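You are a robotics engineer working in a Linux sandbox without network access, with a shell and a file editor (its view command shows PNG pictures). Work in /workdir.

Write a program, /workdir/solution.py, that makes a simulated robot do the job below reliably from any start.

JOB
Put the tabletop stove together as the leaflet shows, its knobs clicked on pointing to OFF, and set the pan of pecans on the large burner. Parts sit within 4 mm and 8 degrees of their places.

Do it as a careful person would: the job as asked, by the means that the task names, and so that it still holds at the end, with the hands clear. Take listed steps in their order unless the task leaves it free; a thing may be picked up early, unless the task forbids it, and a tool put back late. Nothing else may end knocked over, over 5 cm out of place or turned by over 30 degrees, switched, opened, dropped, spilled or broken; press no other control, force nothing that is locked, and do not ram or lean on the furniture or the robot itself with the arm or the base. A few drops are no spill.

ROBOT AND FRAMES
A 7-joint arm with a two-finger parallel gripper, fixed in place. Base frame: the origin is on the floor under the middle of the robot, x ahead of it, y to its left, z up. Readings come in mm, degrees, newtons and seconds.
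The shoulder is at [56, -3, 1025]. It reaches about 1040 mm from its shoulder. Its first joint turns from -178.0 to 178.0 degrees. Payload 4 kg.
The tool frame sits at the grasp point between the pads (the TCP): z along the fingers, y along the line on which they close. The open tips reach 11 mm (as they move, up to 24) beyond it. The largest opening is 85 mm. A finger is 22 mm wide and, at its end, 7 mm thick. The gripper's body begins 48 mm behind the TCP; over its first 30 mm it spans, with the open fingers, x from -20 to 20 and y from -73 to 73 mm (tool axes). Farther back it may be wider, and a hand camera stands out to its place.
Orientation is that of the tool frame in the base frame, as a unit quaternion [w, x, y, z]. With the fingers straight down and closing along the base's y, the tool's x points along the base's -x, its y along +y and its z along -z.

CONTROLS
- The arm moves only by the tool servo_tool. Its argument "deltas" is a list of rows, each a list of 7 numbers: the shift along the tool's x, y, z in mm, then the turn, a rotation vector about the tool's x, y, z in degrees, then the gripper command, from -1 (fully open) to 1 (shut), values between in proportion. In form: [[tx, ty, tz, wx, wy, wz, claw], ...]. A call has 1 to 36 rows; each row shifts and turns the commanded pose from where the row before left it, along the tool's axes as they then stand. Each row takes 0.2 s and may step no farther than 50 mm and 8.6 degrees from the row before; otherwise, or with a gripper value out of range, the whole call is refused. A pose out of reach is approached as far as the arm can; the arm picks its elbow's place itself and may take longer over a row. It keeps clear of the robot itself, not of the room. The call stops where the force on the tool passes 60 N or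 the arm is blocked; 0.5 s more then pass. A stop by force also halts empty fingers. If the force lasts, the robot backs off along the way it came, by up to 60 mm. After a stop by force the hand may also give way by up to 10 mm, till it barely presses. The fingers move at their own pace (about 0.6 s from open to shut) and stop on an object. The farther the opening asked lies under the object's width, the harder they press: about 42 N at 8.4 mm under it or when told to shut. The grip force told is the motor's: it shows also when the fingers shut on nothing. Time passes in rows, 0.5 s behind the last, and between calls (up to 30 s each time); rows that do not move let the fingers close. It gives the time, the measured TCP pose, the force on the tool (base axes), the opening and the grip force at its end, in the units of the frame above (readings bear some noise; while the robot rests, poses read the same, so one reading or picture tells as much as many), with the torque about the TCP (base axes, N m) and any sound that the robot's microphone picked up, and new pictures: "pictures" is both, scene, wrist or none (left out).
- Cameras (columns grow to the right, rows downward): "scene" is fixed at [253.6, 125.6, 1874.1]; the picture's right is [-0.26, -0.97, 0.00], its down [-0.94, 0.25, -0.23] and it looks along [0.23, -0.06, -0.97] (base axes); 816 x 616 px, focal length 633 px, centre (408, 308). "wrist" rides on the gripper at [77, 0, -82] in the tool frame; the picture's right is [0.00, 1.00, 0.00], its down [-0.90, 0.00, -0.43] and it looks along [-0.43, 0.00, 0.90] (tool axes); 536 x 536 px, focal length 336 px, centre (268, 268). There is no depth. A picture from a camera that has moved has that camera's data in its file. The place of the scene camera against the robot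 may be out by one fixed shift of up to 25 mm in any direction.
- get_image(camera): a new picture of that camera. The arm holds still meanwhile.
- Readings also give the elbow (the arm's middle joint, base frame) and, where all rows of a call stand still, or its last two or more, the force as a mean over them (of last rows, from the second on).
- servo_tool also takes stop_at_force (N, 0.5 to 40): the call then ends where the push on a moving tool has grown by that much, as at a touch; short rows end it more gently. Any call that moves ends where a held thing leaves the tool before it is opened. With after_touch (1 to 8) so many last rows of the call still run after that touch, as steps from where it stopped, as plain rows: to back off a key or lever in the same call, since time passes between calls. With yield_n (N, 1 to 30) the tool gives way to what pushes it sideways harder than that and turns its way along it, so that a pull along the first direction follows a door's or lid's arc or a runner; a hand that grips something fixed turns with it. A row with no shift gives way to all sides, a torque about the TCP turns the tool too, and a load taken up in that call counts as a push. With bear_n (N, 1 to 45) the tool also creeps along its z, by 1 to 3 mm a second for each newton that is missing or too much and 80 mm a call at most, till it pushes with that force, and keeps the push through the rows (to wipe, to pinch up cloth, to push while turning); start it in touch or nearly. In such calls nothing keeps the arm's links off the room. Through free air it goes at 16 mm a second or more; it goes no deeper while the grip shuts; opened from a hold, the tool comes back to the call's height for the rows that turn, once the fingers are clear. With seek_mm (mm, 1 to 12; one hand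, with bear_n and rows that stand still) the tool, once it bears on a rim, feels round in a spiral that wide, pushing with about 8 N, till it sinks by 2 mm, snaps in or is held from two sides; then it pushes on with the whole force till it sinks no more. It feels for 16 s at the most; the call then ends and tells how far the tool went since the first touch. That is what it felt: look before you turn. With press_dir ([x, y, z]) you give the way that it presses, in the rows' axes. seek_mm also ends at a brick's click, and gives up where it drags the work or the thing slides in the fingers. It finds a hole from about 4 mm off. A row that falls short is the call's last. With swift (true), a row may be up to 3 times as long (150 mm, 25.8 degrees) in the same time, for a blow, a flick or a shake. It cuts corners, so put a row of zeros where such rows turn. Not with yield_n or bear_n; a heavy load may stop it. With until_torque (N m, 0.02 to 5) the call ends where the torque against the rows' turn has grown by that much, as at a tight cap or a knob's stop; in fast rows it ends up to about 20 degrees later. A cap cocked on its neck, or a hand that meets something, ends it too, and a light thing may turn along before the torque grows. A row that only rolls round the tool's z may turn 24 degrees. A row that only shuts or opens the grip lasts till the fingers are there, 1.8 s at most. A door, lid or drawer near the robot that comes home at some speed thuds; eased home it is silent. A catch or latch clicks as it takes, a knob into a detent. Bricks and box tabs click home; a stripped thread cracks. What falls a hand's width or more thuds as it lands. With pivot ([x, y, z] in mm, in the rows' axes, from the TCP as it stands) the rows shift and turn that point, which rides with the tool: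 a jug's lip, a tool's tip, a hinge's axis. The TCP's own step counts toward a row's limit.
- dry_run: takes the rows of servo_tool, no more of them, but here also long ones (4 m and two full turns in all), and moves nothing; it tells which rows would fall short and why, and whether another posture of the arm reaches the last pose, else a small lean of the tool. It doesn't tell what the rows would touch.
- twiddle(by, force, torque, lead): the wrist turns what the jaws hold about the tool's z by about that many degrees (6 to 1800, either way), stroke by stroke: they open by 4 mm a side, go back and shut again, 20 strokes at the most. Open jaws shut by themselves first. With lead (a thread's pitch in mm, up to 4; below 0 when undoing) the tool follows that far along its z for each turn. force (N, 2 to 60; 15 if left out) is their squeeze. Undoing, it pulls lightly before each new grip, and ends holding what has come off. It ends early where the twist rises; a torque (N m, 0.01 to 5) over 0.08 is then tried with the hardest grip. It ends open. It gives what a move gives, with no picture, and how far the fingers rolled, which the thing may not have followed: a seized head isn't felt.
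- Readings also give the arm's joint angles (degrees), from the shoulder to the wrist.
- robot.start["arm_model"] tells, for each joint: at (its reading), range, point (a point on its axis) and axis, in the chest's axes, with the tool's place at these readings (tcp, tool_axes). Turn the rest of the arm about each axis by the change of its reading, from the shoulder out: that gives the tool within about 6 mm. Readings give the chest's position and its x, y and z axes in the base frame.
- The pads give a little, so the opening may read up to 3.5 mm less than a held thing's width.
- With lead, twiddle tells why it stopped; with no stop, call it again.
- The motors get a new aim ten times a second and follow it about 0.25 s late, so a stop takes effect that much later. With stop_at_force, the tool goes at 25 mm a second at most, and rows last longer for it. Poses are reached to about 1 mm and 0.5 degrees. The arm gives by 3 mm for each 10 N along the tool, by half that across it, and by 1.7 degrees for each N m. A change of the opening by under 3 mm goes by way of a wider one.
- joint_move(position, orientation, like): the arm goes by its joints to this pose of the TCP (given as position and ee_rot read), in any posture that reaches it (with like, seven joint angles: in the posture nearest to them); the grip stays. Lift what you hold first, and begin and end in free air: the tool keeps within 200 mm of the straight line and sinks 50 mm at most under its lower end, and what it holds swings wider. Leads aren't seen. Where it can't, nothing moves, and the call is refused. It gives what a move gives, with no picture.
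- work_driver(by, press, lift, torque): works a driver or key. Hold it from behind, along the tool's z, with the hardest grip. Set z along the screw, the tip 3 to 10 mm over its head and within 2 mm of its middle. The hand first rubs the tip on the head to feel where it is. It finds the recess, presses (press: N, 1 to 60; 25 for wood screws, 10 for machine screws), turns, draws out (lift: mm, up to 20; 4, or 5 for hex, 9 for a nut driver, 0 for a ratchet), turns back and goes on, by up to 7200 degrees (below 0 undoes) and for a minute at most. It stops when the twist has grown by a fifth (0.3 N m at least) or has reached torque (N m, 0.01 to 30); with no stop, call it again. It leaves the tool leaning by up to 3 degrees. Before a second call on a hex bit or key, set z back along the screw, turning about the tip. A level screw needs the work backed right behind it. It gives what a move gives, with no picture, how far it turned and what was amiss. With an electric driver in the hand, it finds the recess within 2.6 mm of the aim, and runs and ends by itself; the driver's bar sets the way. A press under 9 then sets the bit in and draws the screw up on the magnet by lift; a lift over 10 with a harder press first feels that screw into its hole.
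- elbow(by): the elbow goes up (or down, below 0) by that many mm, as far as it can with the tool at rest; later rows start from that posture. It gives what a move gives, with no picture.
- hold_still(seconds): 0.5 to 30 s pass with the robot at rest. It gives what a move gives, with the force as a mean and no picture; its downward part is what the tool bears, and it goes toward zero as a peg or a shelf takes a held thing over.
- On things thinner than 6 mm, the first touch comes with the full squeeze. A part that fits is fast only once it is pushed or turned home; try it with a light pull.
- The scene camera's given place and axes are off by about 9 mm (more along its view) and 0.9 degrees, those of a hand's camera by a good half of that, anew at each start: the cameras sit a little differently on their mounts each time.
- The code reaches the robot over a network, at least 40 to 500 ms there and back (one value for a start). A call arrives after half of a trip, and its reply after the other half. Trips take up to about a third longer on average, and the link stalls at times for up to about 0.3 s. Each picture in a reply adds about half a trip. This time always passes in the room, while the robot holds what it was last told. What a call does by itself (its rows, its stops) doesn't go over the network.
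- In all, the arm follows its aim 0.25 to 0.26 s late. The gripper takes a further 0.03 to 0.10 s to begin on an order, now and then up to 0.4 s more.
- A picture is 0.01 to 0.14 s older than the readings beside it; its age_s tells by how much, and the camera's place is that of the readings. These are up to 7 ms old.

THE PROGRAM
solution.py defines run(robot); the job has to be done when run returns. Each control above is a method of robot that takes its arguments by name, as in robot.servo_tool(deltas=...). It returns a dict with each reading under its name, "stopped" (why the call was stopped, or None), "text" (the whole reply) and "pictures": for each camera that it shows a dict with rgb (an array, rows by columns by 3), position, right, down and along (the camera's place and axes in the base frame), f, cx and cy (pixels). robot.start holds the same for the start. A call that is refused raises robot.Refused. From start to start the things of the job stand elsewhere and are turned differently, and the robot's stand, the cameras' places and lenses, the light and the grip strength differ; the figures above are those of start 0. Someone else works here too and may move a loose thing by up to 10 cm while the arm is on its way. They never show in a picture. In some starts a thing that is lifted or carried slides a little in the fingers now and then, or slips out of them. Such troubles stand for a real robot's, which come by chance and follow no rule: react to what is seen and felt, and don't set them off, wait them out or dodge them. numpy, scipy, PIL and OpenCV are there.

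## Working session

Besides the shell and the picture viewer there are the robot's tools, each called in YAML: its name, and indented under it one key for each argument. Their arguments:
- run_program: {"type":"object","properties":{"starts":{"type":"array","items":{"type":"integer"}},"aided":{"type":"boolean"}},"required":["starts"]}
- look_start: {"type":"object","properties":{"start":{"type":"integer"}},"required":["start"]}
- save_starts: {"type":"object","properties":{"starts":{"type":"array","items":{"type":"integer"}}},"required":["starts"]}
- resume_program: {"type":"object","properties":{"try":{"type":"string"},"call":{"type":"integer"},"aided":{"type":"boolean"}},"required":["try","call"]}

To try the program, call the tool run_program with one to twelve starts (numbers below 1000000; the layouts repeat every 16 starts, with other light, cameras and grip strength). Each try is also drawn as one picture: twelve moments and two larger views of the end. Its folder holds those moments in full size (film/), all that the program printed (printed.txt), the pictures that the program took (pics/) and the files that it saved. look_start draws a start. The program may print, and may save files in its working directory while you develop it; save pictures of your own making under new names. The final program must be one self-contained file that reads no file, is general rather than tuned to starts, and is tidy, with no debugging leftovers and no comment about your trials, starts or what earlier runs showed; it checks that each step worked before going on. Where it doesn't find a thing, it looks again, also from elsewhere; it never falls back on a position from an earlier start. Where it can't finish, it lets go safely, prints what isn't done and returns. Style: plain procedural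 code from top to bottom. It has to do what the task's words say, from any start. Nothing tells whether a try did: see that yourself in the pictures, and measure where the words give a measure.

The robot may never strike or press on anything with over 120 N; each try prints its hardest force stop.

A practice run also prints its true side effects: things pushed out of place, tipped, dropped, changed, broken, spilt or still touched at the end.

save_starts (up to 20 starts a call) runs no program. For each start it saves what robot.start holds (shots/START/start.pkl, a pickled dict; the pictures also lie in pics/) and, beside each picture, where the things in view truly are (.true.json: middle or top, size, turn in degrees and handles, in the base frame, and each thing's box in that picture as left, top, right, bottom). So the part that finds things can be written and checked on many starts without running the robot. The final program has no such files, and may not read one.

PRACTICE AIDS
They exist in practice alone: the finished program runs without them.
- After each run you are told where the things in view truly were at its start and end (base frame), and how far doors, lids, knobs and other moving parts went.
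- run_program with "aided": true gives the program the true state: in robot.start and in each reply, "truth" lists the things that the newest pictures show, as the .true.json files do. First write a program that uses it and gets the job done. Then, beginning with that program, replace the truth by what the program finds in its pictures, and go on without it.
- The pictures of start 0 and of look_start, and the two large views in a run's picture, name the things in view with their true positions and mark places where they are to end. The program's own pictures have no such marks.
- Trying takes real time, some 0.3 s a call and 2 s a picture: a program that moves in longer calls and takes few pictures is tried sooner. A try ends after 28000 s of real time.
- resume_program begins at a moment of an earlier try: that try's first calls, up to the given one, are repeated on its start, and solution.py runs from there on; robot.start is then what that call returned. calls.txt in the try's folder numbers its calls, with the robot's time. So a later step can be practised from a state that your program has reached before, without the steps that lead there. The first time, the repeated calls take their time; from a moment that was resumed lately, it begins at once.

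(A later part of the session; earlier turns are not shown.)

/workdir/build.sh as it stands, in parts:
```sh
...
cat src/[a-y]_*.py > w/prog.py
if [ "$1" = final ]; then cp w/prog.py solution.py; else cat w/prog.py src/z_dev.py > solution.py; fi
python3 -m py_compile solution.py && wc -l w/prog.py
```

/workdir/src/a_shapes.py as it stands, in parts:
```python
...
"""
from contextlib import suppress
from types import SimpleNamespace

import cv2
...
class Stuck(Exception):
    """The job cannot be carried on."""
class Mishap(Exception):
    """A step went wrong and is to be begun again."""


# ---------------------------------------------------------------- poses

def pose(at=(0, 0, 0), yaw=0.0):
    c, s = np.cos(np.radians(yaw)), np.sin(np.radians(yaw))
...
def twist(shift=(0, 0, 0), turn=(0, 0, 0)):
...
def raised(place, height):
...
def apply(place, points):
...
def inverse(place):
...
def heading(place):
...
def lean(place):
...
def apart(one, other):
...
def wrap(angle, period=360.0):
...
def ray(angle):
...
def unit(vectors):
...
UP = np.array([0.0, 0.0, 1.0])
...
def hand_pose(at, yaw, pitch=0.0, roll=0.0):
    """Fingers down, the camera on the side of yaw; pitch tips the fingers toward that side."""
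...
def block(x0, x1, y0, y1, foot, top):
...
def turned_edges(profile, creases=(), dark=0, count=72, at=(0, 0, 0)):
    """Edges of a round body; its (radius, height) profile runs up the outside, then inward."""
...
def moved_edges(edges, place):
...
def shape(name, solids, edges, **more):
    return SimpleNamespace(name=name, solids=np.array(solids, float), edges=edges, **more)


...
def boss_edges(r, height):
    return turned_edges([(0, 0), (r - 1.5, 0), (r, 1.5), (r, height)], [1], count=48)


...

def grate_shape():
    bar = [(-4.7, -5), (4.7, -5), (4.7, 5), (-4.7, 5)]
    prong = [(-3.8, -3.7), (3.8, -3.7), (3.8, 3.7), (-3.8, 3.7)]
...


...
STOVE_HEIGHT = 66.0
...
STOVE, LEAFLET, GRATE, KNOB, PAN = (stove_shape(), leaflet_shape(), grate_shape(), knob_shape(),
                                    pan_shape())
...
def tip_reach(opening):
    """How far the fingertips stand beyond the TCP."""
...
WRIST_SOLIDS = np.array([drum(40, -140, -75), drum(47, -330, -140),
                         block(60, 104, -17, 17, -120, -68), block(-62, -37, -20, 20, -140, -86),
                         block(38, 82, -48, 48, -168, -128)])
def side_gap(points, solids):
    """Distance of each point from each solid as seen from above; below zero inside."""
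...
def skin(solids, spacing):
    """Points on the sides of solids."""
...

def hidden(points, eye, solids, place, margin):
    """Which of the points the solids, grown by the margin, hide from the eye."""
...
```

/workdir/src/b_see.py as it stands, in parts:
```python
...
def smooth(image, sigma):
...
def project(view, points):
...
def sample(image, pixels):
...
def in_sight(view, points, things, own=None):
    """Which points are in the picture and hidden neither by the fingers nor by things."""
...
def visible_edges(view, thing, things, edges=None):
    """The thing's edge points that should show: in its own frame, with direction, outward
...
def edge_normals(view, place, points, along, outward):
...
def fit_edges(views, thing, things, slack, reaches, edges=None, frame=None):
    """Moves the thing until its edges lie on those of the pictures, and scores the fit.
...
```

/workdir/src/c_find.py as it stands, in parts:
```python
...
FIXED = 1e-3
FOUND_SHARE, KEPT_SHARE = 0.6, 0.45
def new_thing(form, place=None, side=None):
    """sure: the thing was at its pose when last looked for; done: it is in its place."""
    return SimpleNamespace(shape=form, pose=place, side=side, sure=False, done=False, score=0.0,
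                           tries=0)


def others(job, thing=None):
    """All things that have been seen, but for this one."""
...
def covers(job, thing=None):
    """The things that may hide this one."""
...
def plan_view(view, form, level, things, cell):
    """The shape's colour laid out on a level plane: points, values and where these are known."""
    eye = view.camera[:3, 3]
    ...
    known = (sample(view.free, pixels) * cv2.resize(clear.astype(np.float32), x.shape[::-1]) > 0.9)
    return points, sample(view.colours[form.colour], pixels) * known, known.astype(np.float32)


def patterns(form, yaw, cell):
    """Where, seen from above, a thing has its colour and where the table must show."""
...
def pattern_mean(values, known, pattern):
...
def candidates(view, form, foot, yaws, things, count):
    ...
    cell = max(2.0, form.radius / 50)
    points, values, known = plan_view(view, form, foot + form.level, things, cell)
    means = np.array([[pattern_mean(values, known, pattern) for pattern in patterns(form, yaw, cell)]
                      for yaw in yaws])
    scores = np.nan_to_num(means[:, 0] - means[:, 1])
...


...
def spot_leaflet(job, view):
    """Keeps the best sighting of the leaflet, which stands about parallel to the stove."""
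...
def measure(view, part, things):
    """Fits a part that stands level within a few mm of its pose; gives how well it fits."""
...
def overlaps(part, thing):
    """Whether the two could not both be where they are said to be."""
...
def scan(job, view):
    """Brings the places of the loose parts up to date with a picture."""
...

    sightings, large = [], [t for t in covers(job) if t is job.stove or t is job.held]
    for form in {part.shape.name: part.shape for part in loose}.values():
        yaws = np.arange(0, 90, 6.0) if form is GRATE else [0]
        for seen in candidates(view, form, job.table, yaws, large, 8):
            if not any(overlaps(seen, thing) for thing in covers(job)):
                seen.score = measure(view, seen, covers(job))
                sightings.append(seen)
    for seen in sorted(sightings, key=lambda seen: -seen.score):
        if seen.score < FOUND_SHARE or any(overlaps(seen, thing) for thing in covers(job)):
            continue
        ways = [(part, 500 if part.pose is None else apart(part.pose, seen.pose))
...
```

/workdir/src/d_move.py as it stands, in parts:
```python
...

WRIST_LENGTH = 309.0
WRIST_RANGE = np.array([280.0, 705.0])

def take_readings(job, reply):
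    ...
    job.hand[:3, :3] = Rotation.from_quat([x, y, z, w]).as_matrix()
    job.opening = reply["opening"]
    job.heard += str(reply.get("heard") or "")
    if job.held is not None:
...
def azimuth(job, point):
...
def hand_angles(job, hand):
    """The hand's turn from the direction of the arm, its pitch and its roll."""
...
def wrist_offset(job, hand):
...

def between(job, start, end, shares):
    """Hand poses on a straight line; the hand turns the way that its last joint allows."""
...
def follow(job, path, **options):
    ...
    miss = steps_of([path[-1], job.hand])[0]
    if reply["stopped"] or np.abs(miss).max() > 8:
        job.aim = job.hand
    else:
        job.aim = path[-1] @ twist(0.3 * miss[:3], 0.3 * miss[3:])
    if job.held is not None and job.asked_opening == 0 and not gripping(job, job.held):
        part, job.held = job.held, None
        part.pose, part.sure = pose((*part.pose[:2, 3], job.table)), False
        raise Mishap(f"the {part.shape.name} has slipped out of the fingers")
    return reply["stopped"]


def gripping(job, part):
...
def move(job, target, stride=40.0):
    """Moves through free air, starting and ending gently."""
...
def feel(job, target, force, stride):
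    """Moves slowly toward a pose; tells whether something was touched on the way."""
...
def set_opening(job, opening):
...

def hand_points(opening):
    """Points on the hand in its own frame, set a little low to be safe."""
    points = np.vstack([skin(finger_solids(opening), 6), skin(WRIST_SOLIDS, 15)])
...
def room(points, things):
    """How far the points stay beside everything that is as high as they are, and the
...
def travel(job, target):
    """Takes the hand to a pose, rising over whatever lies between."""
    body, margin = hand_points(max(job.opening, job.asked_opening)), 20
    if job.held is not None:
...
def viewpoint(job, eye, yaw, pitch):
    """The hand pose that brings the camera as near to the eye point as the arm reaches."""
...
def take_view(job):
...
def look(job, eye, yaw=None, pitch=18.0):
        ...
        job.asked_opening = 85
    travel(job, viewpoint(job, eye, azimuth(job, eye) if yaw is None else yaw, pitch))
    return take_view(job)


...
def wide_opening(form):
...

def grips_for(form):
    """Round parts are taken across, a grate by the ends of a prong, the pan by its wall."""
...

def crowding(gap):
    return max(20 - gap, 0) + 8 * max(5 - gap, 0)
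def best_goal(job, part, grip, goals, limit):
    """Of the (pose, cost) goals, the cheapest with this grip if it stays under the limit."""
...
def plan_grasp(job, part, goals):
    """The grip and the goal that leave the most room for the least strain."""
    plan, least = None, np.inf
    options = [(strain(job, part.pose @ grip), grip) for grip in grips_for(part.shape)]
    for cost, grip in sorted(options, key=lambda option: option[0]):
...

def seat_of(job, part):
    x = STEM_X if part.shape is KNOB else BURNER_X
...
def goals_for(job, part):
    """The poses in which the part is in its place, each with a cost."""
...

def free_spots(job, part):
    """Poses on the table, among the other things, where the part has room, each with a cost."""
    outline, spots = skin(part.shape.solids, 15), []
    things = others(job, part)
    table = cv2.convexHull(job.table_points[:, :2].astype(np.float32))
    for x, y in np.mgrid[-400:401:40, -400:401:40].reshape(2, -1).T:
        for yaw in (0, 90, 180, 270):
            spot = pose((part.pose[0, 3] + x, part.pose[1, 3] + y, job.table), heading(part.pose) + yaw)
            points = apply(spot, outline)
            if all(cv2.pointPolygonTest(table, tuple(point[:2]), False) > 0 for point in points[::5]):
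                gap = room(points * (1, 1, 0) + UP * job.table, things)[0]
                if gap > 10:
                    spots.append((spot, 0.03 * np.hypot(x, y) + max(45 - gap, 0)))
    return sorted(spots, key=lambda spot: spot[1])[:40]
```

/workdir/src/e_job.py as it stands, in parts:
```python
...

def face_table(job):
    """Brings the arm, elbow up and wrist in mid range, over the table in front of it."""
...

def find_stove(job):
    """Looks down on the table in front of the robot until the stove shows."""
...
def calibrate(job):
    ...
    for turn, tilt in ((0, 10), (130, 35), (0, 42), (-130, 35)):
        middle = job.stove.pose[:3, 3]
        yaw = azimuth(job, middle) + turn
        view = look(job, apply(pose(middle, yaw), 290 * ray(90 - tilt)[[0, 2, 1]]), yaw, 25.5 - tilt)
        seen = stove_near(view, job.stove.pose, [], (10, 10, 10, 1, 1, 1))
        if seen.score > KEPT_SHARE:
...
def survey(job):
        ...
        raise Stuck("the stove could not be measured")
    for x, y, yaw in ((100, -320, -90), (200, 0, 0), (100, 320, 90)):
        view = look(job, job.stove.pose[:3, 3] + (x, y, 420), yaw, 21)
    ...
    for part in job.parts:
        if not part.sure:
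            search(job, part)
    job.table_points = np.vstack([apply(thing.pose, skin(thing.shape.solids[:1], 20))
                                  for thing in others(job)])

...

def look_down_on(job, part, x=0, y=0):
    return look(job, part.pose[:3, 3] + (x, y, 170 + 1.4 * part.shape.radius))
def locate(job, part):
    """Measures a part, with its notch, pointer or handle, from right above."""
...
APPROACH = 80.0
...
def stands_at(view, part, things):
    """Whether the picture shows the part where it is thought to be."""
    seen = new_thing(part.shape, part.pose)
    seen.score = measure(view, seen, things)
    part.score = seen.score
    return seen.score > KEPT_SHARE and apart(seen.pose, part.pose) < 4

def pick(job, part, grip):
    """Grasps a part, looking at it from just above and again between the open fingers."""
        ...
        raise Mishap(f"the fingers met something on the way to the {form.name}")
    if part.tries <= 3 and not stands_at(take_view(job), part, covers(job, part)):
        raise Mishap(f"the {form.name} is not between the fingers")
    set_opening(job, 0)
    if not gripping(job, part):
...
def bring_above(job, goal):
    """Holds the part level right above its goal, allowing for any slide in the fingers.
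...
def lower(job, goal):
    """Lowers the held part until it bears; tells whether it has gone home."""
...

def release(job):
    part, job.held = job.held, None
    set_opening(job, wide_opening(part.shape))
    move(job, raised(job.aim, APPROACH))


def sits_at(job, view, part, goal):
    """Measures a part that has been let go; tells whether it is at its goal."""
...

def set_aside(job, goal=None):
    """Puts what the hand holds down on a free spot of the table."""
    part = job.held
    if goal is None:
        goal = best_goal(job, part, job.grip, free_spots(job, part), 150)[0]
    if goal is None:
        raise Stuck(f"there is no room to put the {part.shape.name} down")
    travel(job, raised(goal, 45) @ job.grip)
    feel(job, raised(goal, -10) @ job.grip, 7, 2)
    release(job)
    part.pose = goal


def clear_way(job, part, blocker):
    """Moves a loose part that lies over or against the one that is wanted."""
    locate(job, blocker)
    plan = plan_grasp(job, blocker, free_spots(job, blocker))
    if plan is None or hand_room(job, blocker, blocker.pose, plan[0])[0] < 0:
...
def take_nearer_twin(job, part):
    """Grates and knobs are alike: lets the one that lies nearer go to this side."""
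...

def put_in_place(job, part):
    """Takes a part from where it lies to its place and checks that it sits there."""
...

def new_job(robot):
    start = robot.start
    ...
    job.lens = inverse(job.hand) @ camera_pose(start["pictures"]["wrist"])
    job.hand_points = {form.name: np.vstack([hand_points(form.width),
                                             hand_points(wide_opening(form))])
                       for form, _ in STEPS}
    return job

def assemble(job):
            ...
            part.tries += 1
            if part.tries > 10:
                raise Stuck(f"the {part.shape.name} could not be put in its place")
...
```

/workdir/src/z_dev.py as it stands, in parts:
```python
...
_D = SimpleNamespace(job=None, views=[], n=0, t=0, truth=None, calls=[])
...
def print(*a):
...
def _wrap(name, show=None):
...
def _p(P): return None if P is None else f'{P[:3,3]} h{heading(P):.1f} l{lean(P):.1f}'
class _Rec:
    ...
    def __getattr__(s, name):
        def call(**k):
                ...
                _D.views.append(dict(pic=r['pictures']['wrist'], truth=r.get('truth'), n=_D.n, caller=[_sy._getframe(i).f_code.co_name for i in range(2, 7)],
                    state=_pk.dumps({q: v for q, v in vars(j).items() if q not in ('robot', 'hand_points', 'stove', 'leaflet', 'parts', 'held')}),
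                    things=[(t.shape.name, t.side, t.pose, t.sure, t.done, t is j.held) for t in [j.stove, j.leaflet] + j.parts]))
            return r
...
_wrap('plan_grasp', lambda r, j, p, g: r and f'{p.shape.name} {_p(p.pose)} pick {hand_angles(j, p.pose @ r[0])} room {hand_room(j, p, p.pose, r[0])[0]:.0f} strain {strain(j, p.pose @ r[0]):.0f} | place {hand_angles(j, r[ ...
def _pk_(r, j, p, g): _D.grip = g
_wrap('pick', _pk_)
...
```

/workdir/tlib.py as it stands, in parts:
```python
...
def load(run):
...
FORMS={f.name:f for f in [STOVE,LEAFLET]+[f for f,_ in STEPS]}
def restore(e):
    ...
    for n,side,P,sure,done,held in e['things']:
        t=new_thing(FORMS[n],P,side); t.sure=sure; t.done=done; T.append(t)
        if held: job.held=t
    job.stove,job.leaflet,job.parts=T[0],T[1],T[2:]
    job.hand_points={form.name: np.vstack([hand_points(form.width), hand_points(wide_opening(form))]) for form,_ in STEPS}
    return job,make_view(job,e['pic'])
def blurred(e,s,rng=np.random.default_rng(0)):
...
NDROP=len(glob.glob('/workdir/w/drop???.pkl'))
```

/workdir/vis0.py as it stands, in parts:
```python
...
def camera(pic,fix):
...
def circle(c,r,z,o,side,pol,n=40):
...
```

```bash
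cd /workdir && python3 - <<'E'
def sub(f, a, b, n=1):
    s=open(f).read(); assert s.count(a)>=1, (f,a); assert n==0 or s.count(a)==n, (f,a,s.count(a)); open(f,'w').write(s.replace(a,b))
def between(f, a, b, new):
    s=open(f).read(); i=s.index(a); j=s.index(b,i) if b else len(s); open(f,'w').write(s[:i]+new+s[j:])
A,B,C,D,E='src/a_shapes.py','src/b_see.py','src/c_find.py','src/d_move.py','src/e_job.py'
sub(A,'from contextlib import suppress\n','from contextlib import suppress\nfrom functools import cache\n')
sub(A,'''    """A step went wrong and is to be begun again."""
''','''    """A step went wrong and is to be begun again."""


class OutOfReach(Mishap):
    """The arm has stopped short of the pose that was asked."""
''')
sub(A,'''    return turned_edges([(0, 0), (r - 1.5, 0), (r, 1.5), (r, height)], [1], count=48)''',
'''    return turned_edges([(0, 0), (r - 1.5, 0), (r, 1.5), (r, height), (r + 9, height)], [1, 3], count=48)''')
sub(A,'''    return SimpleNamespace(name=name, solids=np.array(solids, float), edges=edges, **more)
''','''    solids = np.array(solids, float)
    return SimpleNamespace(name=name, solids=solids, edges=edges, top=solids[:, 6].max(), **more)
''')
sub(A,'''def grate_shape():''','''def overturned(form):
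    """The shape of a round part that lies upside down, and the pose of its frame in the part's.
    A base is then taken by its stem."""
    flip = twist((0, 0, form.top), (0, 180, 0))
    result = SimpleNamespace(**vars(form))
    result.solids = np.column_stack([form.solids[:, :5], form.top - form.solids[:, [6, 5]]])
    result.edges, result.level = moved_edges(form.edges, flip), form.top - form.level
    result.width, result.tips = {"base": (22, 19.5), "knob": (38, 8)}.get(form.family, (form.width, 3))
    return result, flip


def grate_shape():''')
sub(A,'block(60, 104, -17, 17, -120, -68), block(-62, -37, -20, 20, -140, -86)','block(60, 97, -17, 17, -120, -68), block(-56, -37, -20, 20, -140, -86)')
sub(A,'''def hidden(points''','''def lowest(form, place):
    return apply(place, skin(form.solids, 4))[:, 2].min()


def hidden(points''')

# ---- finding
sub(C,'''    """sure: the thing was at its pose when last looked for; done: it is in its place."""
    return SimpleNamespace(shape=form, pose=place, side=side, sure=False, done=False, score=0.0,
                           tries=0)''','''    """kind: its shape when upright; sure: it was at its pose when last looked for; done: it is
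    in its place; score, hits: the share and the number of its edge points that a fit met."""
    return SimpleNamespace(kind=form, shape=form, pose=place, side=side, sure=False, done=False,
                           score=0.0, hits=0, tries=0, doubts=0)''')
sub(C,'''    """The shape's colour laid out on a level plane: points, values and where these are known."""''',
'''    """A picture laid out on a level plane: its points, which of them show, which have the
    shape's colour and which are not bare table."""''')
sub(C,'''    return points, sample(view.colours[form.colour], pixels) * known, known.astype(np.float32)''',
'''    own, grey = (sample(view.colours[name], pixels) * known for name in (form.colour, "grey"))
    return points, known.astype(np.float32), (own, np.maximum(own, grey) if form.family == "ring" else own)''')
sub(C,'''    points, values, known = plan_view(view, form, foot + form.level, things, cell)
    means = np.array([[pattern_mean(values, known, pattern) for pattern in patterns(form, yaw, cell)]
                      for yaw in yaws])''','''    points, known, layers = plan_view(view, form, foot + form.level, things, cell)
    means = np.array([[pattern_mean(layer, known, pattern)
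                       for layer, pattern in zip(layers, patterns(form, yaw, cell))] for yaw in yaws])''')
sub(C,'''    for form in {part.shape.name: part.shape for part in loose}.values():''','''    for form in {part.kind.name: part.kind for part in loose}.values():''')
sub(C,'''            if not any(overlaps(seen, thing) for thing in covers(job)):
                seen.score = measure(view, seen, covers(job))
                sightings.append(seen)
    for seen in sorted(sightings, key=lambda seen: -seen.score):
        if seen.score < FOUND_SHARE or any(overlaps(seen, thing) for thing in covers(job)):
            continue''','''            colour_score = seen.score
            if (not any(overlaps(seen, thing) for thing in covers(job))
                    and measure(view, seen, covers(job)) > FOUND_SHARE):
                sightings.append((colour_score + seen.score, seen))
    for _, seen in sorted(sightings, key=lambda sighting: -sighting[0]):
        if any(overlaps(seen, thing) for thing in covers(job)):
            continue''')
s=open(C).read()
s+='''

# ---------------------------------------------------------------- finding a part that has fallen

def attitudes(form, step):
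    """The ways in which a part may come to lie, as poses about its middle."""
    tilts = {"grate": (0, 12, 24), "pan": (0,)}.get(form.family, range(0, 181, step))
    spins = range(0, 90, 6) if form is GRATE else (0,)
    return [pose(yaw=way) @ twist(turn=(0, tilt, 0)) @ pose(-UP * form.top / 2, spin - way)
            for tilt in tilts for spin in spins
            for way in np.linspace(0, 360, int(360 / step * np.sin(np.radians(tilt))) + 2)[1:]]


def doubled(vectors):
    """Vectors at twice their angle, so that opposite ones are the same."""
    x, y = vectors[..., 0], vectors[..., 1]
    return np.stack([x * x - y * y, 2 * x * y], -1)


def strange_edges(view, things, sigma):
    """The directions of the picture's edges, but for those that belong to the known things."""
    slope = np.stack(np.gradient(view.rgb, axis=(1, 0)), -1)
    field = doubled(slope).mean(2) / (np.square(slope).sum(3).mean(2) + 16)[..., None]
    strange = view.free.copy()
    for thing in things:
        edges = np.vstack([STOVE.rim, STOVE.edges]) if thing.shape is STOVE else None
        for x, y in project(view, apply(thing.pose, visible_edges(view, thing, things, edges)[0])):
            cv2.circle(strange, (round(x), round(y)), 3, 0, -1)
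    return smooth(field, sigma) * strange[..., None]


def edge_match(view, field, form, middles, lies):
    """How well the edges fit the shape for each attitude and each place of its middle."""
    scores = np.zeros((len(lies), len(middles)), np.float32)
    for score, lie in zip(scores, lies):
        thing = new_thing(form, pose(middles.mean(0)) @ lie)
        points, along, outward, _ = (rows[::3] for rows in visible_edges(view, thing, []))
        if len(points) > 5:
            across = edge_normals(view, thing.pose, points, along, outward)[1]
            met = sample(field, project(view, middles[:, None] + apply(lie, points)))
            score += (met * doubled(across)).sum((1, 2)) / np.sqrt(len(points))
    return scores


def on_stove(job, points):
    return side_gap(apply(inverse(job.stove.pose), points)[..., None, :], STOVE.solids)[..., 0] < 0


def likely_places(job, view, part):
    """The three places below the camera where the part may lie, in any attitude, with scores."""
    form, things = part.kind, covers(job, part)
    spots = np.mgrid[-165:166:3.0, -165:166:3.0, :1].reshape(3, -1).T + view.camera[:3, 3]
    spots[:, 2] = job.table + form.top / 2 + STOVE_HEIGHT * on_stove(job, spots)
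    spots = np.vstack([spots, spots[on_stove(job, spots)] + UP * form.seat]) if form.seat > 9 else spots
    weight = np.ones(len(spots))
    if form.radius < PAN.radius:
        weight = (sample(smooth(view.colours[form.colour], 6), project(view, spots))
                  * in_sight(view, spots, [job.leaflet]) * (1 + in_sight(view, spots - 4 * UP, things)) / 2)
    spots, weight, places = spots[weight > 0.2], weight[weight > 0.2], []
    if len(spots):
        field = strange_edges(view, things, 1.3)
        scores = edge_match(view, field, form, spots, attitudes(form, 30)).max(0) * weight
        for _ in range(3):
            places.append((scores.max(), spots[scores.argmax()]))
            scores[np.linalg.norm(spots - places[-1][1], axis=1) < 35] = 0
    return places


def best_lie(job, views, part, spot, eye):
    """Fits the part in any attitude to the views, near a spot on which the eye has seen it."""
    form, things, lies = part.kind, covers(job, part), attitudes(part.kind, 20)
    middles = np.array([spot + (x, y, 0) + rise * unit(eye - spot) for x in range(-9, 10, 3)
                        for y in range(-9, 10, 3) for rise in range(-32, 53, 4)])
    scores = sum(edge_match(view, strange_edges(view, things, 2), form, middles, lies) for view in views)
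    slack, fits = (4, 4, 4, 10, 10, 5 if form is GRATE else FIXED), [new_thing(form)]
    for i in np.argsort(-scores.max(1))[:10]:
        fit = new_thing(form, pose(middles[scores[i].argmax()]) @ lies[i])
        fit_edges(views, fit, things, slack, (10, 6, 4))
        fit_edges(views, fit, things, slack, (4, 3, 2, 1.5))
        upon_stove = lean(fit.pose) % 170 < 10 and on_stove(job, fit.pose[:3, 3])
        if lowest(form, fit.pose) > job.table + STOVE_HEIGHT * upon_stove - 3:
            fits.append(fit)
    return max(fits, key=lambda fit: fit.hits * fit.score)
'''
open(C,'w').write(s)

# ---- moving
sub(D,'WRIST_LENGTH = 309.0\n','UPPER_ARM, FOREARM, WRIST_LENGTH = 420.0, 314.0, 309.0\n')
sub(D,'''    job.opening = reply["opening"]
''','''    job.opening, job.joints = reply["opening"], reply["joint angles"]
''')
sub(D,'''def between(job''','''def wrist_angles(job, hand):
    """The last three joints' angles when the elbow is at its highest."""
    wrist = wrist_offset(job, hand)
    span = np.linalg.norm(wrist)
    drop = np.arccos(np.clip((span ** 2 + FOREARM ** 2 - UPPER_ARM ** 2) / (2 * span * FOREARM), -1, 1))
    forearm = Rotation.from_euler("ZY", [np.arctan2(wrist[1], wrist[0]), np.arccos(wrist[2] / span) + drop])
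    turn = forearm.inv() * Rotation.from_matrix(hand[:3, :3])
    return wrap(turn.as_euler("ZYZ", degrees=True) - (0, 0, 180))


def between(job''')
sub(D,'''    if reply["stopped"] or np.abs(miss).max() > 8:
        job.aim = job.hand
    else:
        job.aim = path[-1] @ twist(0.3 * miss[:3], 0.3 * miss[3:])
''','''    short = np.abs(miss).max() > 8
    job.aim = job.hand if reply["stopped"] or short else path[-1] @ twist(0.3 * miss[:3], 0.3 * miss[3:])
''')
sub(D,'''        raise Mishap(f"the {part.shape.name} has slipped out of the fingers")
''','''        raise Mishap(f"the {part.shape.name} has slipped out of the fingers")
    if short and not reply["stopped"]:
        raise OutOfReach("the arm has not reached its pose")
''')
sub(D,'''    travel(job, viewpoint(job, eye, azimuth(job, eye) if yaw is None else yaw, pitch))
    return take_view(job)
''','''    with suppress(OutOfReach):
        travel(job, viewpoint(job, eye, azimuth(job, eye) if yaw is None else yaw, pitch))
    return take_view(job)


def look_at(job, point, distance, turn, tilt):
    """Looks at a point from a side of it, which is turned from the far side by so much."""
    yaw = azimuth(job, point) + turn
    return look(job, apply(pose(point, yaw), distance * ray(90 - tilt)[[0, 2, 1]]), yaw, 25.5 - tilt)
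''')
sub(D,'def hand_points(opening):','@cache\ndef hand_points(opening):')
sub(D,'hand_points(max(job.opening, job.asked_opening))','hand_points(round(max(job.opening, job.asked_opening)))')
between(D,'def grips_for','def crowding','''def grips_for(form, pitches):
    """Round parts are taken across, a grate by the ends of a prong, the pan by its wall."""
    if form is GRATE:
        holds = [(54.5 * ray(a), a + 90 * s, 0) for a in range(0, 360, 90) for s in (1, -1)]
    elif form is PAN:
        holds = [(66.5 * ray(a), a + 90 * s, 5.5 * s) for a in range(45, 316, 15) for s in (1, -1)]
    else:
        holds = [(np.zeros(3), a, 0) for a in range(0, 360, 10)]
    grips = []
    for pitch in pitches:
        height = form.tips + (11 if form is PAN else ray(abs(pitch)) @ (10, 11, 0))
        grips += [hand_pose(point + UP * height, yaw, pitch, roll)
                  @ pose((0, 0, 10 - tip_reach(form.width))) for point, yaw, roll in holds]
    return grips


def strain(job, hand):
    """How awkward a hand pose is for the arm; above 100 it may not be reached."""
    turn, pitch, roll = np.abs(hand_angles(job, hand))
    swivel, bend, spin = np.abs(wrist_angles(job, hand))
    near, far = (np.linalg.norm(wrist_offset(job, raised(hand, rise))) for rise in (0, 100))
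    beyond = max(WRIST_RANGE[0] - near, far - WRIST_RANGE[1], turn - 150, bend - 112, spin - 168)
    return (0.03 * turn + 0.3 * np.hypot(pitch, roll) + max(swivel - 80, 0) + 0.5 * max(25 - bend, 0)
            + 0.2 * max(beyond + 25, 0) + 10 * max(beyond, 0))


def hand_room(job, part, place, grip):
    """The room round the hand while it grasps or releases the part at this place."""
    form = part.shape
    points = apply(place @ grip, np.vstack([hand_points(form.width), hand_points(wide_opening(form))]))
    if points[:, 2].min() < job.table - 1:
        return -50.0, None
    return room(points, [thing for thing in others(job, part)
                         if not (thing.done and apart(thing.pose, place) < 10
                                 and {thing.shape.family, form.family} & {"ring", "cap"})])


''')
sub(D,'''    options = [(strain(job, part.pose @ grip), grip) for grip in grips_for(part.shape)]''',
'''    options = [(strain(job, part.pose @ grip), grip) for grip in grips_for(part.shape, range(-30, 41, 10))]''')
sub(D,'''def seat_of(job''','''def lean_left(part, place):
    """How far from upright the part is with the frame of its present shape at this place."""
    return lean(place) if part.shape is part.kind else 180 - lean(place)


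def plan_righting(job, part):
    """The grip with which the hand, by pitching, can bring a fallen part nearest to upright."""
    pitches, best, least = [hand_pose((0, 0, 0), 0, pitch) for pitch in range(-50, 71, 10)], None, np.inf
    for grip in grips_for(part.shape, range(-70, 71, 5)):
        cost = strain(job, part.pose @ grip) + max(min(lean_left(part, hand @ inverse(grip))
                                                       for hand in pitches), 10)
        if cost < least:
            cost += crowding(hand_room(job, part, part.pose, grip)[0])
        if cost < least:
            best, least = grip, cost
    return best


def righting_goals(job, part):
    """Poses in which the held part touches a free spot of the table, the more upright the cheaper."""
    goals, spots = [], free_spots(job, part)[::4]
    for pitch in range(-54, 75, 3):
        tipped = hand_pose((0, 0, 0), 0, pitch) @ inverse(job.grip)
        tipped[:3, 3] -= (*apply(tipped, UP * part.shape.top / 2)[:2], lowest(part.shape, tipped))
        goals += [(pose(spot[:3, 3], yaw) @ tipped, cost + max(lean_left(part, tipped), 10))
                  for spot, cost in spots for yaw in range(0, 360, 20)]
    return sorted(goals, key=lambda goal: goal[1])


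def seat_of(job''')
between(D,'def free_spots',None,'''def free_spots(job, part):
    """Poses on the table, among the other things, where the part has room, each with a cost."""
    outline, spots = skin(part.shape.solids, 15) * (1, 1, 0), []
    things = others(job, part)
    for x, y in np.mgrid[-420:421:30, -420:421:30].reshape(2, -1).T:
        middle = (part.pose[0, 3] + x, part.pose[1, 3] + y)
        inside = cv2.pointPolygonTest(job.table_area, middle, True) - min(part.shape.radius, 80)
        for yaw in (0, 90, 180, 270) if inside > -10 else ():
            spot = pose((*middle, job.table), heading(part.pose) + yaw)
            gap = min(room(apply(spot, outline), things)[0], inside + 20)
            if gap > 8:
                spots.append((spot, 0.03 * np.hypot(x, y) + 0.5 * max(70 - gap, 0)))
    return sorted(spots, key=lambda spot: spot[1])[:48]
''')

# ---- job
between(E,'def face_table','def find_stove','''def rise_to(job, height):
    with suppress(OutOfReach):
        if job.aim[2, 3] < height:
            move(job, raised(job.aim, height - job.aim[2, 3]))


def face_table(job):
    """Brings the arm, elbow up and wrist in mid range, over the table in front of it."""
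    hand = viewpoint(job, job.shoulder + (430, -30, 300), 0, 18)
    x, y, z, w = Rotation.from_matrix(hand[:3, :3]).as_quat().tolist()
    try:
        reply = job.robot.joint_move(position=hand[:3, 3].tolist(), orientation=[w, x, y, z],
                                     like=[0, 15, 0, 70, 0, 85, 0])
    except job.robot.Refused:
        return rise_to(job, hand[2, 3])
    take_readings(job, reply)
    job.aim = job.hand


''')
sub(E,'''        middle = job.stove.pose[:3, 3]
        yaw = azimuth(job, middle) + turn
        view = look(job, apply(pose(middle, yaw), 290 * ray(90 - tilt)[[0, 2, 1]]), yaw, 25.5 - tilt)
''','''        view = look_at(job, job.stove.pose[:3, 3], 290, turn, tilt)
''')
between(E,'''    for x, y, yaw in ((100, -320, -90)''','def look_down_on','''    for offset in (0, 60, -60):
        for part in job.parts:
            part.pose, part.sure = None, False
        for x, y, yaw in ((100, -320, -90), (200, 0, 0), (100, 320, 90)):
            view = look(job, job.stove.pose[:3, 3] + (x + offset, y, 420), yaw, 21)
            spot_leaflet(job, view)
            scan(job, view)
        if all(part.sure or search(job, part) for part in job.parts):
            break
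    feet = [apply(thing.pose, skin(thing.shape.solids[:1], 20)) for thing in others(job)]
    job.table_area = cv2.convexHull(np.vstack(feet)[:, :2].astype(np.float32))


def search_views(job, part):
    """Looks over the table bit by bit, beginning where the part was last seen."""
    middle = job.stove.pose[:3, 3]
    spots = [middle + (x, y, 300) for x in (-60, 250) for y in (-450, -150, 150, 450)]
    if part.pose is not None:
        spots.append(np.append(part.pose[:2, 3], middle[2] + 300))
        spots.sort(key=lambda spot: np.linalg.norm(spot[:2] - part.pose[:2, 3]))
    for spot in spots:
        view = look(job, spot)
        scan(job, view)
        yield view


def search(job, part):
    """Tells whether the part was found standing on the table."""
    return any(part.sure for _ in search_views(job, part))


def examine(job, part):
    """Finds a part however and wherever it lies, looking at each likely place from three sides."""
    form, places, tried = part.kind, [], []
    for view in search_views(job, part):
        found = ([(99, apply(part.pose, UP * form.top / 2))] if part.sure
                 else likely_places(job, view, part))
        places += [(score, spot, view.camera[:3, 3]) for score, spot in found]
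        places = [place for place in places if all(np.linalg.norm(place[1] - old) > 20 for old in tried)]
        if not places:
            continue
        _, spot, eye = max(places, key=lambda place: place[0])
        tried.append(spot)
        views = [look_at(job, spot, 170 + 1.4 * form.radius, turn, 28) for turn in (120, 0, -120)]
        fit = best_lie(job, views, part, spot, eye)
        part.sure = fit.score > KEPT_SHARE
        if part.sure:
            part.shape, change = overturned(form) if lean(fit.pose) > 115 else (form, np.eye(4))
            part.pose = fit.pose @ change
            if lean(part.pose) < 4:
                part.pose = pose(part.pose[:3, 3], heading(part.pose))
            return
    raise Stuck(f"the {form.name} was not found")


''')
sub(E,'''        if not part.sure:
            search(job, part)
        before = part.pose
''','''        if not part.sure and not search(job, part):
            break
        before = part.pose
''')
sub(E,'''    seen.score = measure(view, seen, things)
    part.score = seen.score
''','''    measure(view, seen, things)
    part.score = seen.score
''')
sub(E,'''    if part.tries <= 3 and not stands_at(take_view(job), part, covers(job, part)):
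        raise Mishap(f"the {form.name} is not between the fingers")
''','''    if part.doubts < 2 and not stands_at(take_view(job), part, covers(job, part)):
        part.doubts += 1
        raise Mishap(f"the {form.name} is not between the fingers")
    part.doubts = 0
''')
sub(E,'''def release(job):
    part, job.held = job.held, None
    set_opening(job, wide_opening(part.shape))
    move(job, raised(job.aim, APPROACH))
''','''def release(job, way=UP):
    part, job.held = job.held, None
    set_opening(job, wide_opening(part.shape))
    move(job, pose(APPROACH * way) @ job.aim)
''')
between(E,'def set_aside','def clear_way','''def set_aside(job, goal=None):
    """Puts what the hand holds down on a free spot of the table, as upright as it can."""
    part = job.held
    if goal is None:
        goals = righting_goals(job, part) if part.shape.radius < PAN.radius else free_spots(job, part)
        goal = best_goal(job, part, job.grip, goals, 250)[0]
    if goal is None:
        raise Stuck(f"there is no room to put the {part.shape.name} down")
    travel(job, raised(goal, 30) @ job.grip)
    feel(job, raised(goal, -10) @ job.grip, 5, 2)
    release(job, -job.aim[:3, 2])
    part.sure = part.shape is part.kind and lean(goal) < 5
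    part.shape, part.pose = part.kind, goal if part.sure else pose((*goal[:2, 3], job.table))


''')
between(E,'def put_in_place','def new_job','''def make_room(job, part, grip):
    """Checks that the part can be taken with this grip; first moves any loose part in its way."""
    loose = [other for other in job.parts if other is not part and other.sure and not other.done]
    gap, blocker = room(apply(part.pose, skin(part.shape.solids, 6)) + UP * 8, loose)
    if gap > 1 or lean(part.pose) > 4:
        gap, blocker = hand_room(job, part, part.pose, grip)
    if gap < 2 and any(blocker is other for other in loose):
        clear_way(job, part, blocker)
        raise Mishap(f"the {blocker.shape.name} lay in the way of the {part.shape.name}")
    if gap < -3 or strain(job, part.pose @ grip) > 200:
        raise Mishap(f"the {part.shape.name} cannot be reached")


def stand_up(job, part):
    """Examines a part and, while it lies on its side or upside down, tips it toward upright."""
    for _ in range(4):
        examine(job, part)
        if lean_left(part, part.pose) < 45:
            return
        grip = plan_righting(job, part)
        make_room(job, part, grip)
        pick(job, part, grip)
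        set_aside(job)
    raise Mishap(f"the {part.shape.name} does not stand up")


def put_in_place(job, part):
    """Takes a part from where it lies to its place and checks that it sits there."""
    form = part.kind
    if part.tries > 1:
        stand_up(job, part)
    else:
        take_nearer_twin(job, part)
    locate(job, part)
    grip, goal = plan_grasp(job, part, goals_for(job, part))
    make_room(job, part, grip)
    pick(job, part, grip)
    for _ in range(3):
        bring_above(job, goal)
        if lower(job, goal):
            break
    else:
        raise Mishap(f"the {form.name} does not go home")
    release(job)
    part.done = (sits_at(job, take_view(job), part, goal)
                 or sits_at(job, look_down_on(job, part), part, goal))
    if not part.done:
        raise Mishap(f"the {form.name} does not sit right")


def free_hand(job):
    """Sets down whatever is held, lifts the open hand clear and untwists the arm."""
    if job.held is not None:
        set_aside(job)
    if job.asked_opening == 0:
        set_opening(job, min(job.opening + 20, 85))
    if job.table is not None:
        rise_to(job, job.table + 170)
        if abs(job.joints[2]) > 50 or abs(job.joints[4]) > 90 or job.joints[5] < 0:
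            rise_to(job, job.table + 340)
            face_table(job)


# ---------------------------------------------------------------- the job

''')
between(E,'    job.hand_points = {','    return job','')
sub(E,'part.tries > 10','part.tries > 12')
sub(E,'''    locate(job, blocker)
''','''    blocker.tries += 1
    locate(job, blocker)
''')
Z='src/z_dev.py'
sub(Z,"('robot', 'hand_points', 'stove'","('robot', 'stove'")
sub(Z,"(t.shape.name, t.side, t.pose, t.sure, t.done, t is j.held)","(t.shape.name + '~' * (t.shape is not t.kind), t.side, t.pose, t.sure, t.done, t is j.held)")
sub(Z,"def _pk_(",'''_wrap('best_lie', lambda r, j, v, p, s, e: f'{p.shape.name} spot {s} -> {_p(r.pose)} sc {r.score:.2f} hits {r.hits:.0f}')
_wrap('likely_places', lambda r, *a: str([(round(float(s), 1), p.round().tolist()) for s, p in r]))
_wrap('plan_righting', lambda r, j, p: f'{p.shape.name} pick {hand_angles(j, p.pose @ r)} wrist {wrist_angles(j, p.pose @ r)} room {hand_room(j, p, p.pose, r)[0]:.0f} strain {strain(j, p.pose @ r):.0f}')
_wrap('face_table', lambda r, j: 'done')
_rel = release
def release(job, *a):
    if a: print(f'   [{_D.n} t={_D.t:.0f}] release at', _p(job.held.pose), 'left', round(lean_left(job.held, job.held.pose)), 'low', round(lowest(job.held.shape, job.held.pose) - job.table, 1), hand_angles(job, job.hand), job.joints)
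    return _rel(job, *a)
def _pk_(''')
T='tlib.py'
sub(T,"t=new_thing(FORMS[n],P,side);","t=new_thing(FORMS[n.strip('~')],P,side); t.shape=overturned(t.kind)[0] if '~' in n else t.kind;")
between(T,"    job.hand_points=","    return job,make_view","")
E
./build.sh; cat > t_fall4.py <<'E'
from tlib import *
import time
rng=np.random.default_rng(1)
ks=eval(sys.argv[1]) if len(sys.argv)>1 else range(NDROP)
for k in ks:
    s=drop(k); idx,t,mode=s['drop']; c=np.array(t['centre'],float)
    job,v=restore(s['views'][0]); part=job.parts[idx]; t0=time.time()
    P=likely_places(job,v,part)
    D=[np.linalg.norm(project(v,g)-project(v,c)) for S,g in P]
    out=[f"{S:.1f}{'*' if d<20 else ' '}" for (S,g),d in zip(P,D)]
    t1=time.time(); msg=''
    if D and min(D)<20:
        R=[restore(e) for e in s['views'][2:5]]; job=R[0][0]; part=job.parts[idx]
        f=best_lie(job,[r[1] for r in R],part,P[int(np.argmin(D))][1],v.camera[:3,3])
        if f.pose is not None: msg=f'-> {lean(f.pose):.0f} sc {f.score:.2f} hits {f.hits:.0f} err {(apply(f.pose,UP*f.shape.top/2)-c).round(1)}'+(' BAD' if abs(lean(f.pose)-t['tilt'])>6 else '')
    print(k,part.shape.name,t['tilt'],*out,msg,round(t1-t0,1),round(time.time()-t1,1),flush=True)
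E
(python3 t_fall4.py "range(0,15)" > w/f2.txt &) ; python3 t_fall4.py "range(15,30)"; sleep 5; cat w/f2.txt
cat > t_w.py <<'E'
from tlib import *
for run in ('018_start3','017_start0'):
    L=load('runs/'+run); job,_=restore(L['views'][-1])
    for n,k,r in L['calls']:
        if 'joint angles' in r and abs(r['joint angles'][2])<5:
            job.heard='';take_readings(job,r); print(np.array(r['joint angles']),wrist_angles(job,job.hand),round(strain(job,job.hand)))
E
python3 t_w.py | awk 'NR%2'
```

```text
1542 w/prog.py
15 small burner cap 180 4.5* 1.4  1.4  -> 179 sc 0.75 hits 360 err [0.  0.8 1.8] 2.7 10.1
16 knob 90 2.2* 2.0  1.7  -> 89 sc 0.72 hits 207 err [ 0.  -1.3 -0.5] 1.3 6.2
17 large burner base 0 5.5* 1.3  1.3  -> 0 sc 0.76 hits 494 err [ 0.7 -0.9 -0.3] 2.1 12.1
18 small burner base 9 5.0* 0.9  0.7  -> 9 sc 0.83 hits 528 err [ 0.8 -0.4  0.1] 2.3 12.3
19 large flame ring 0 4.0* 1.8  1.1  -> 0 sc 0.81 hits 393 err [ 0.2 -0.5 -0.3] 2.8 11.2
20 small burner cap 0 3.9* 2.4  1.5  -> 1 sc 0.75 hits 208 err [ 1.1 -0.3 -0. ] 3.7 9.5
21 large burner cap 0 3.3* 1.4  1.4  -> 1 sc 0.75 hits 202 err [ 0.8 -0.8 -0.3] 7.3 9.3
22 small flame ring 180 3.8* 2.2  1.9  -> 179 sc 0.73 hits 294 err [ 0.8 -0.8 -0.8] 2.7 11.0
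23 knob 0 3.5* 2.7  2.1  -> 0 sc 0.71 hits 204 err [ 1.2 -0.4 -0.1] 2.3 9.0
24 large flame ring 72 2.4  2.0* 1.3  -> 72 sc 0.76 hits 259 err [-0.8  1.1  0.7] 5.1 8.2
25 small burner base 0 4.5* 1.7  1.7  -> 0 sc 0.71 hits 423 err [-1.1  0.1 -0.6] 2.3 13.2
26 small burner cap 0 3.3* 3.0  2.8  -> 2 sc 0.67 hits 183 err [-0.7  0.3  0. ] 6.0 8.7
27 large burner cap 180 4.3* 2.2  1.9  -> 180 sc 0.75 hits 361 err [-0.7  0.2  1.9] 1.9 9.7
28 knob 180 3.4  2.3* 1.7  -> 179 sc 0.80 hits 300 err [-0.4  0.8  0.5] 1.4 7.6
29 large burner base 0 5.5* 1.5  1.4  -> 0 sc 0.74 hits 451 err [-0.7  0.3  0.3] 2.6 11.6
0 small burner base 0 5.2* 1.6  1.6  -> 0 sc 0.84 hits 101 err [-0.1 -1.9  0.8] 1.8 4.6
1 small burner cap 0 4.8* 1.9  1.8  -> 2 sc 0.68 hits 187 err [-0.1 -0.6 -0.1] 3.0 8.7
2 knob 0 4.3* 2.8  2.8  -> 0 sc 0.70 hits 230 err [-0.2 -0.9 -0.5] 2.0 7.6
3 large burner base 0 5.6* 1.4  1.4  -> 0 sc 0.70 hits 440 err [ 0.4 -1.2  0. ] 2.6 11.7
4 large burner cap 8 3.4* 2.2  2.1  -> 10 sc 0.72 hits 188 err [ 0.1 -0.5 -0.5] 6.3 9.9
5 small flame ring 0 3.0* 2.7  1.7  -> 1 sc 0.81 hits 411 err [ 0.3 -0.8 -0. ] 5.6 11.2
6 small burner base 0 4.6* 3.1  3.0  -> 0 sc 0.65 hits 420 err [ 0.2  0.2 -0. ] 4.9 12.7
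7 small flame ring 180 4.8* 0.9  0.9  -> 179 sc 0.69 hits 346 err [ 0.6 -0.3 -0.3] 1.6 11.2
8 small burner cap 180 4.4* 1.5  1.3  -> 180 sc 0.71 hits 341 err [ 0.6 -0.2  1.6] 2.2 10.6
9 knob 17 3.0* 2.5  2.2  -> 16 sc 0.74 hits 221 err [0.1 0.1 0.3] 2.1 8.0
10 large burner cap 180  0.1 0.0
11 large burner base 35 5.1* 1.6  1.6  -> 35 sc 0.76 hits 470 err [-0.1 -0.2 -0.3] 2.8 11.4
12 knob 0 4.7* 2.9  1.5  -> 0 sc 0.82 hits 271 err [-0.8  0.9  0.1] 3.2 8.0
13 small burner base 0 3.3* 2.9  1.6  -> 0 sc 0.79 hits 509 err [-0.1  0.3  0.4] 3.0 10.6
14 large burner base 180 4.4* 2.4  2.4  -> 180 sc 0.71 hits 304 err [-0.4  1.   0.4] 2.8 10.1
[-10.6  -2.5  -4.   79.1  -2.3  85.4   6.4] [ 1.98 85.5  -5.86] 6
[  45.5   64.9   -3.8   93.    72.5   79.4 -158.7] [-70.28  76.72 157.86] 26
[  45.3   62.2   -3.8   93.8   72.1   79.8 -156.9] [-70.04  77.16 156.02] 26
[  47.3   72.9   -1.9   88.9   73.7   81.3 -162.5] [-72.33  79.88 161.98] 28
[  49.4   69.1    0.2   90.1   72.5   85.6 -159.9] [-72.46  85.83 159.8 ] 29
[  49.4   66.3    0.3   91.8   72.4   85.8 -158.7] [-72.5   86.08 158.84] 29
[-10.8  -2.2  -4.7  78.8  -1.9  85.6   5.8] [ 1.59 85.62 -5.3 ] 5
[-84.8  54.    2.6  99.5 -67.5  70.1 -27.3] [66.31 68.31 28.17] 21
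[-84.5  51.8   3.2  99.2 -66.4  71.7 -29.5] [64.91 69.71 30.57] 21
[-86.5  70.6   3.8  92.5 -72.8  77.8 164. ] [  70.53   74.95 -162.84] 27
[-90.3  68.5   0.2  93.5 -72.3  85.4 162.6] [  72.34   85.26 -162.26] 30
[-90.6  66.    0.2  94.5 -72.   85.8 161.2] [  71.99   85.7  -160.91] 30
```

```bash
cd /workdir; ls; wc -l src/*; cat build.sh dbuild.sh
```

```text
__pycache__
bench.py
build.sh
dbuild.sh
dev
lib0.py
mkdrop.py
mkheld.py
mkmark.py
mkset.py
mos.py
odd.py
pics
runs
shots
show.py
solution.py
src
src_bak1
src_bak2
start0
t1.py
t10.py
t11.py
t12.py
t13.py
t14.py
t2.py
t3.py
t4.py
t5.py
t6.py
t7.py
t8.py
t9.py
t_b2.py
t_b3.py
t_bad.py
t_blur.py
t_cal.py
t_dim.py
t_dv.py
t_fall.py
t_fall1.py
t_fall2.py
t_fall3.py
t_fall4.py
t_held.py
t_id.py
t_j.py
t_mark.py
t_mv.py
t_nc.py
t_nc2.py
t_pan.py
t_pan2.py
t_res.py
t_rim.py
t_score.py
t_slips.py
t_w.py
tlib.py
vis0.py
w
  318 src/a_shapes.py
  218 src/b_see.py
  254 src/c_find.py
  312 src/d_move.py
  440 src/e_job.py
   79 src/z_dev.py
 1621 total
#!/bin/bash
# usage: build.sh [final]
cd /workdir
cat src/[a-y]_*.py > w/prog.py
if [ "$1" = final ]; then cp w/prog.py solution.py; else cat w/prog.py src/z_dev.py > solution.py; fi
python3 -m py_compile solution.py && wc -l w/prog.py
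#!/bin/bash
cd /workdir; ./build.sh; for f in "$@"; do cat dev/$f.py >> solution.py; done; python3 -m py_compile solution.py
```

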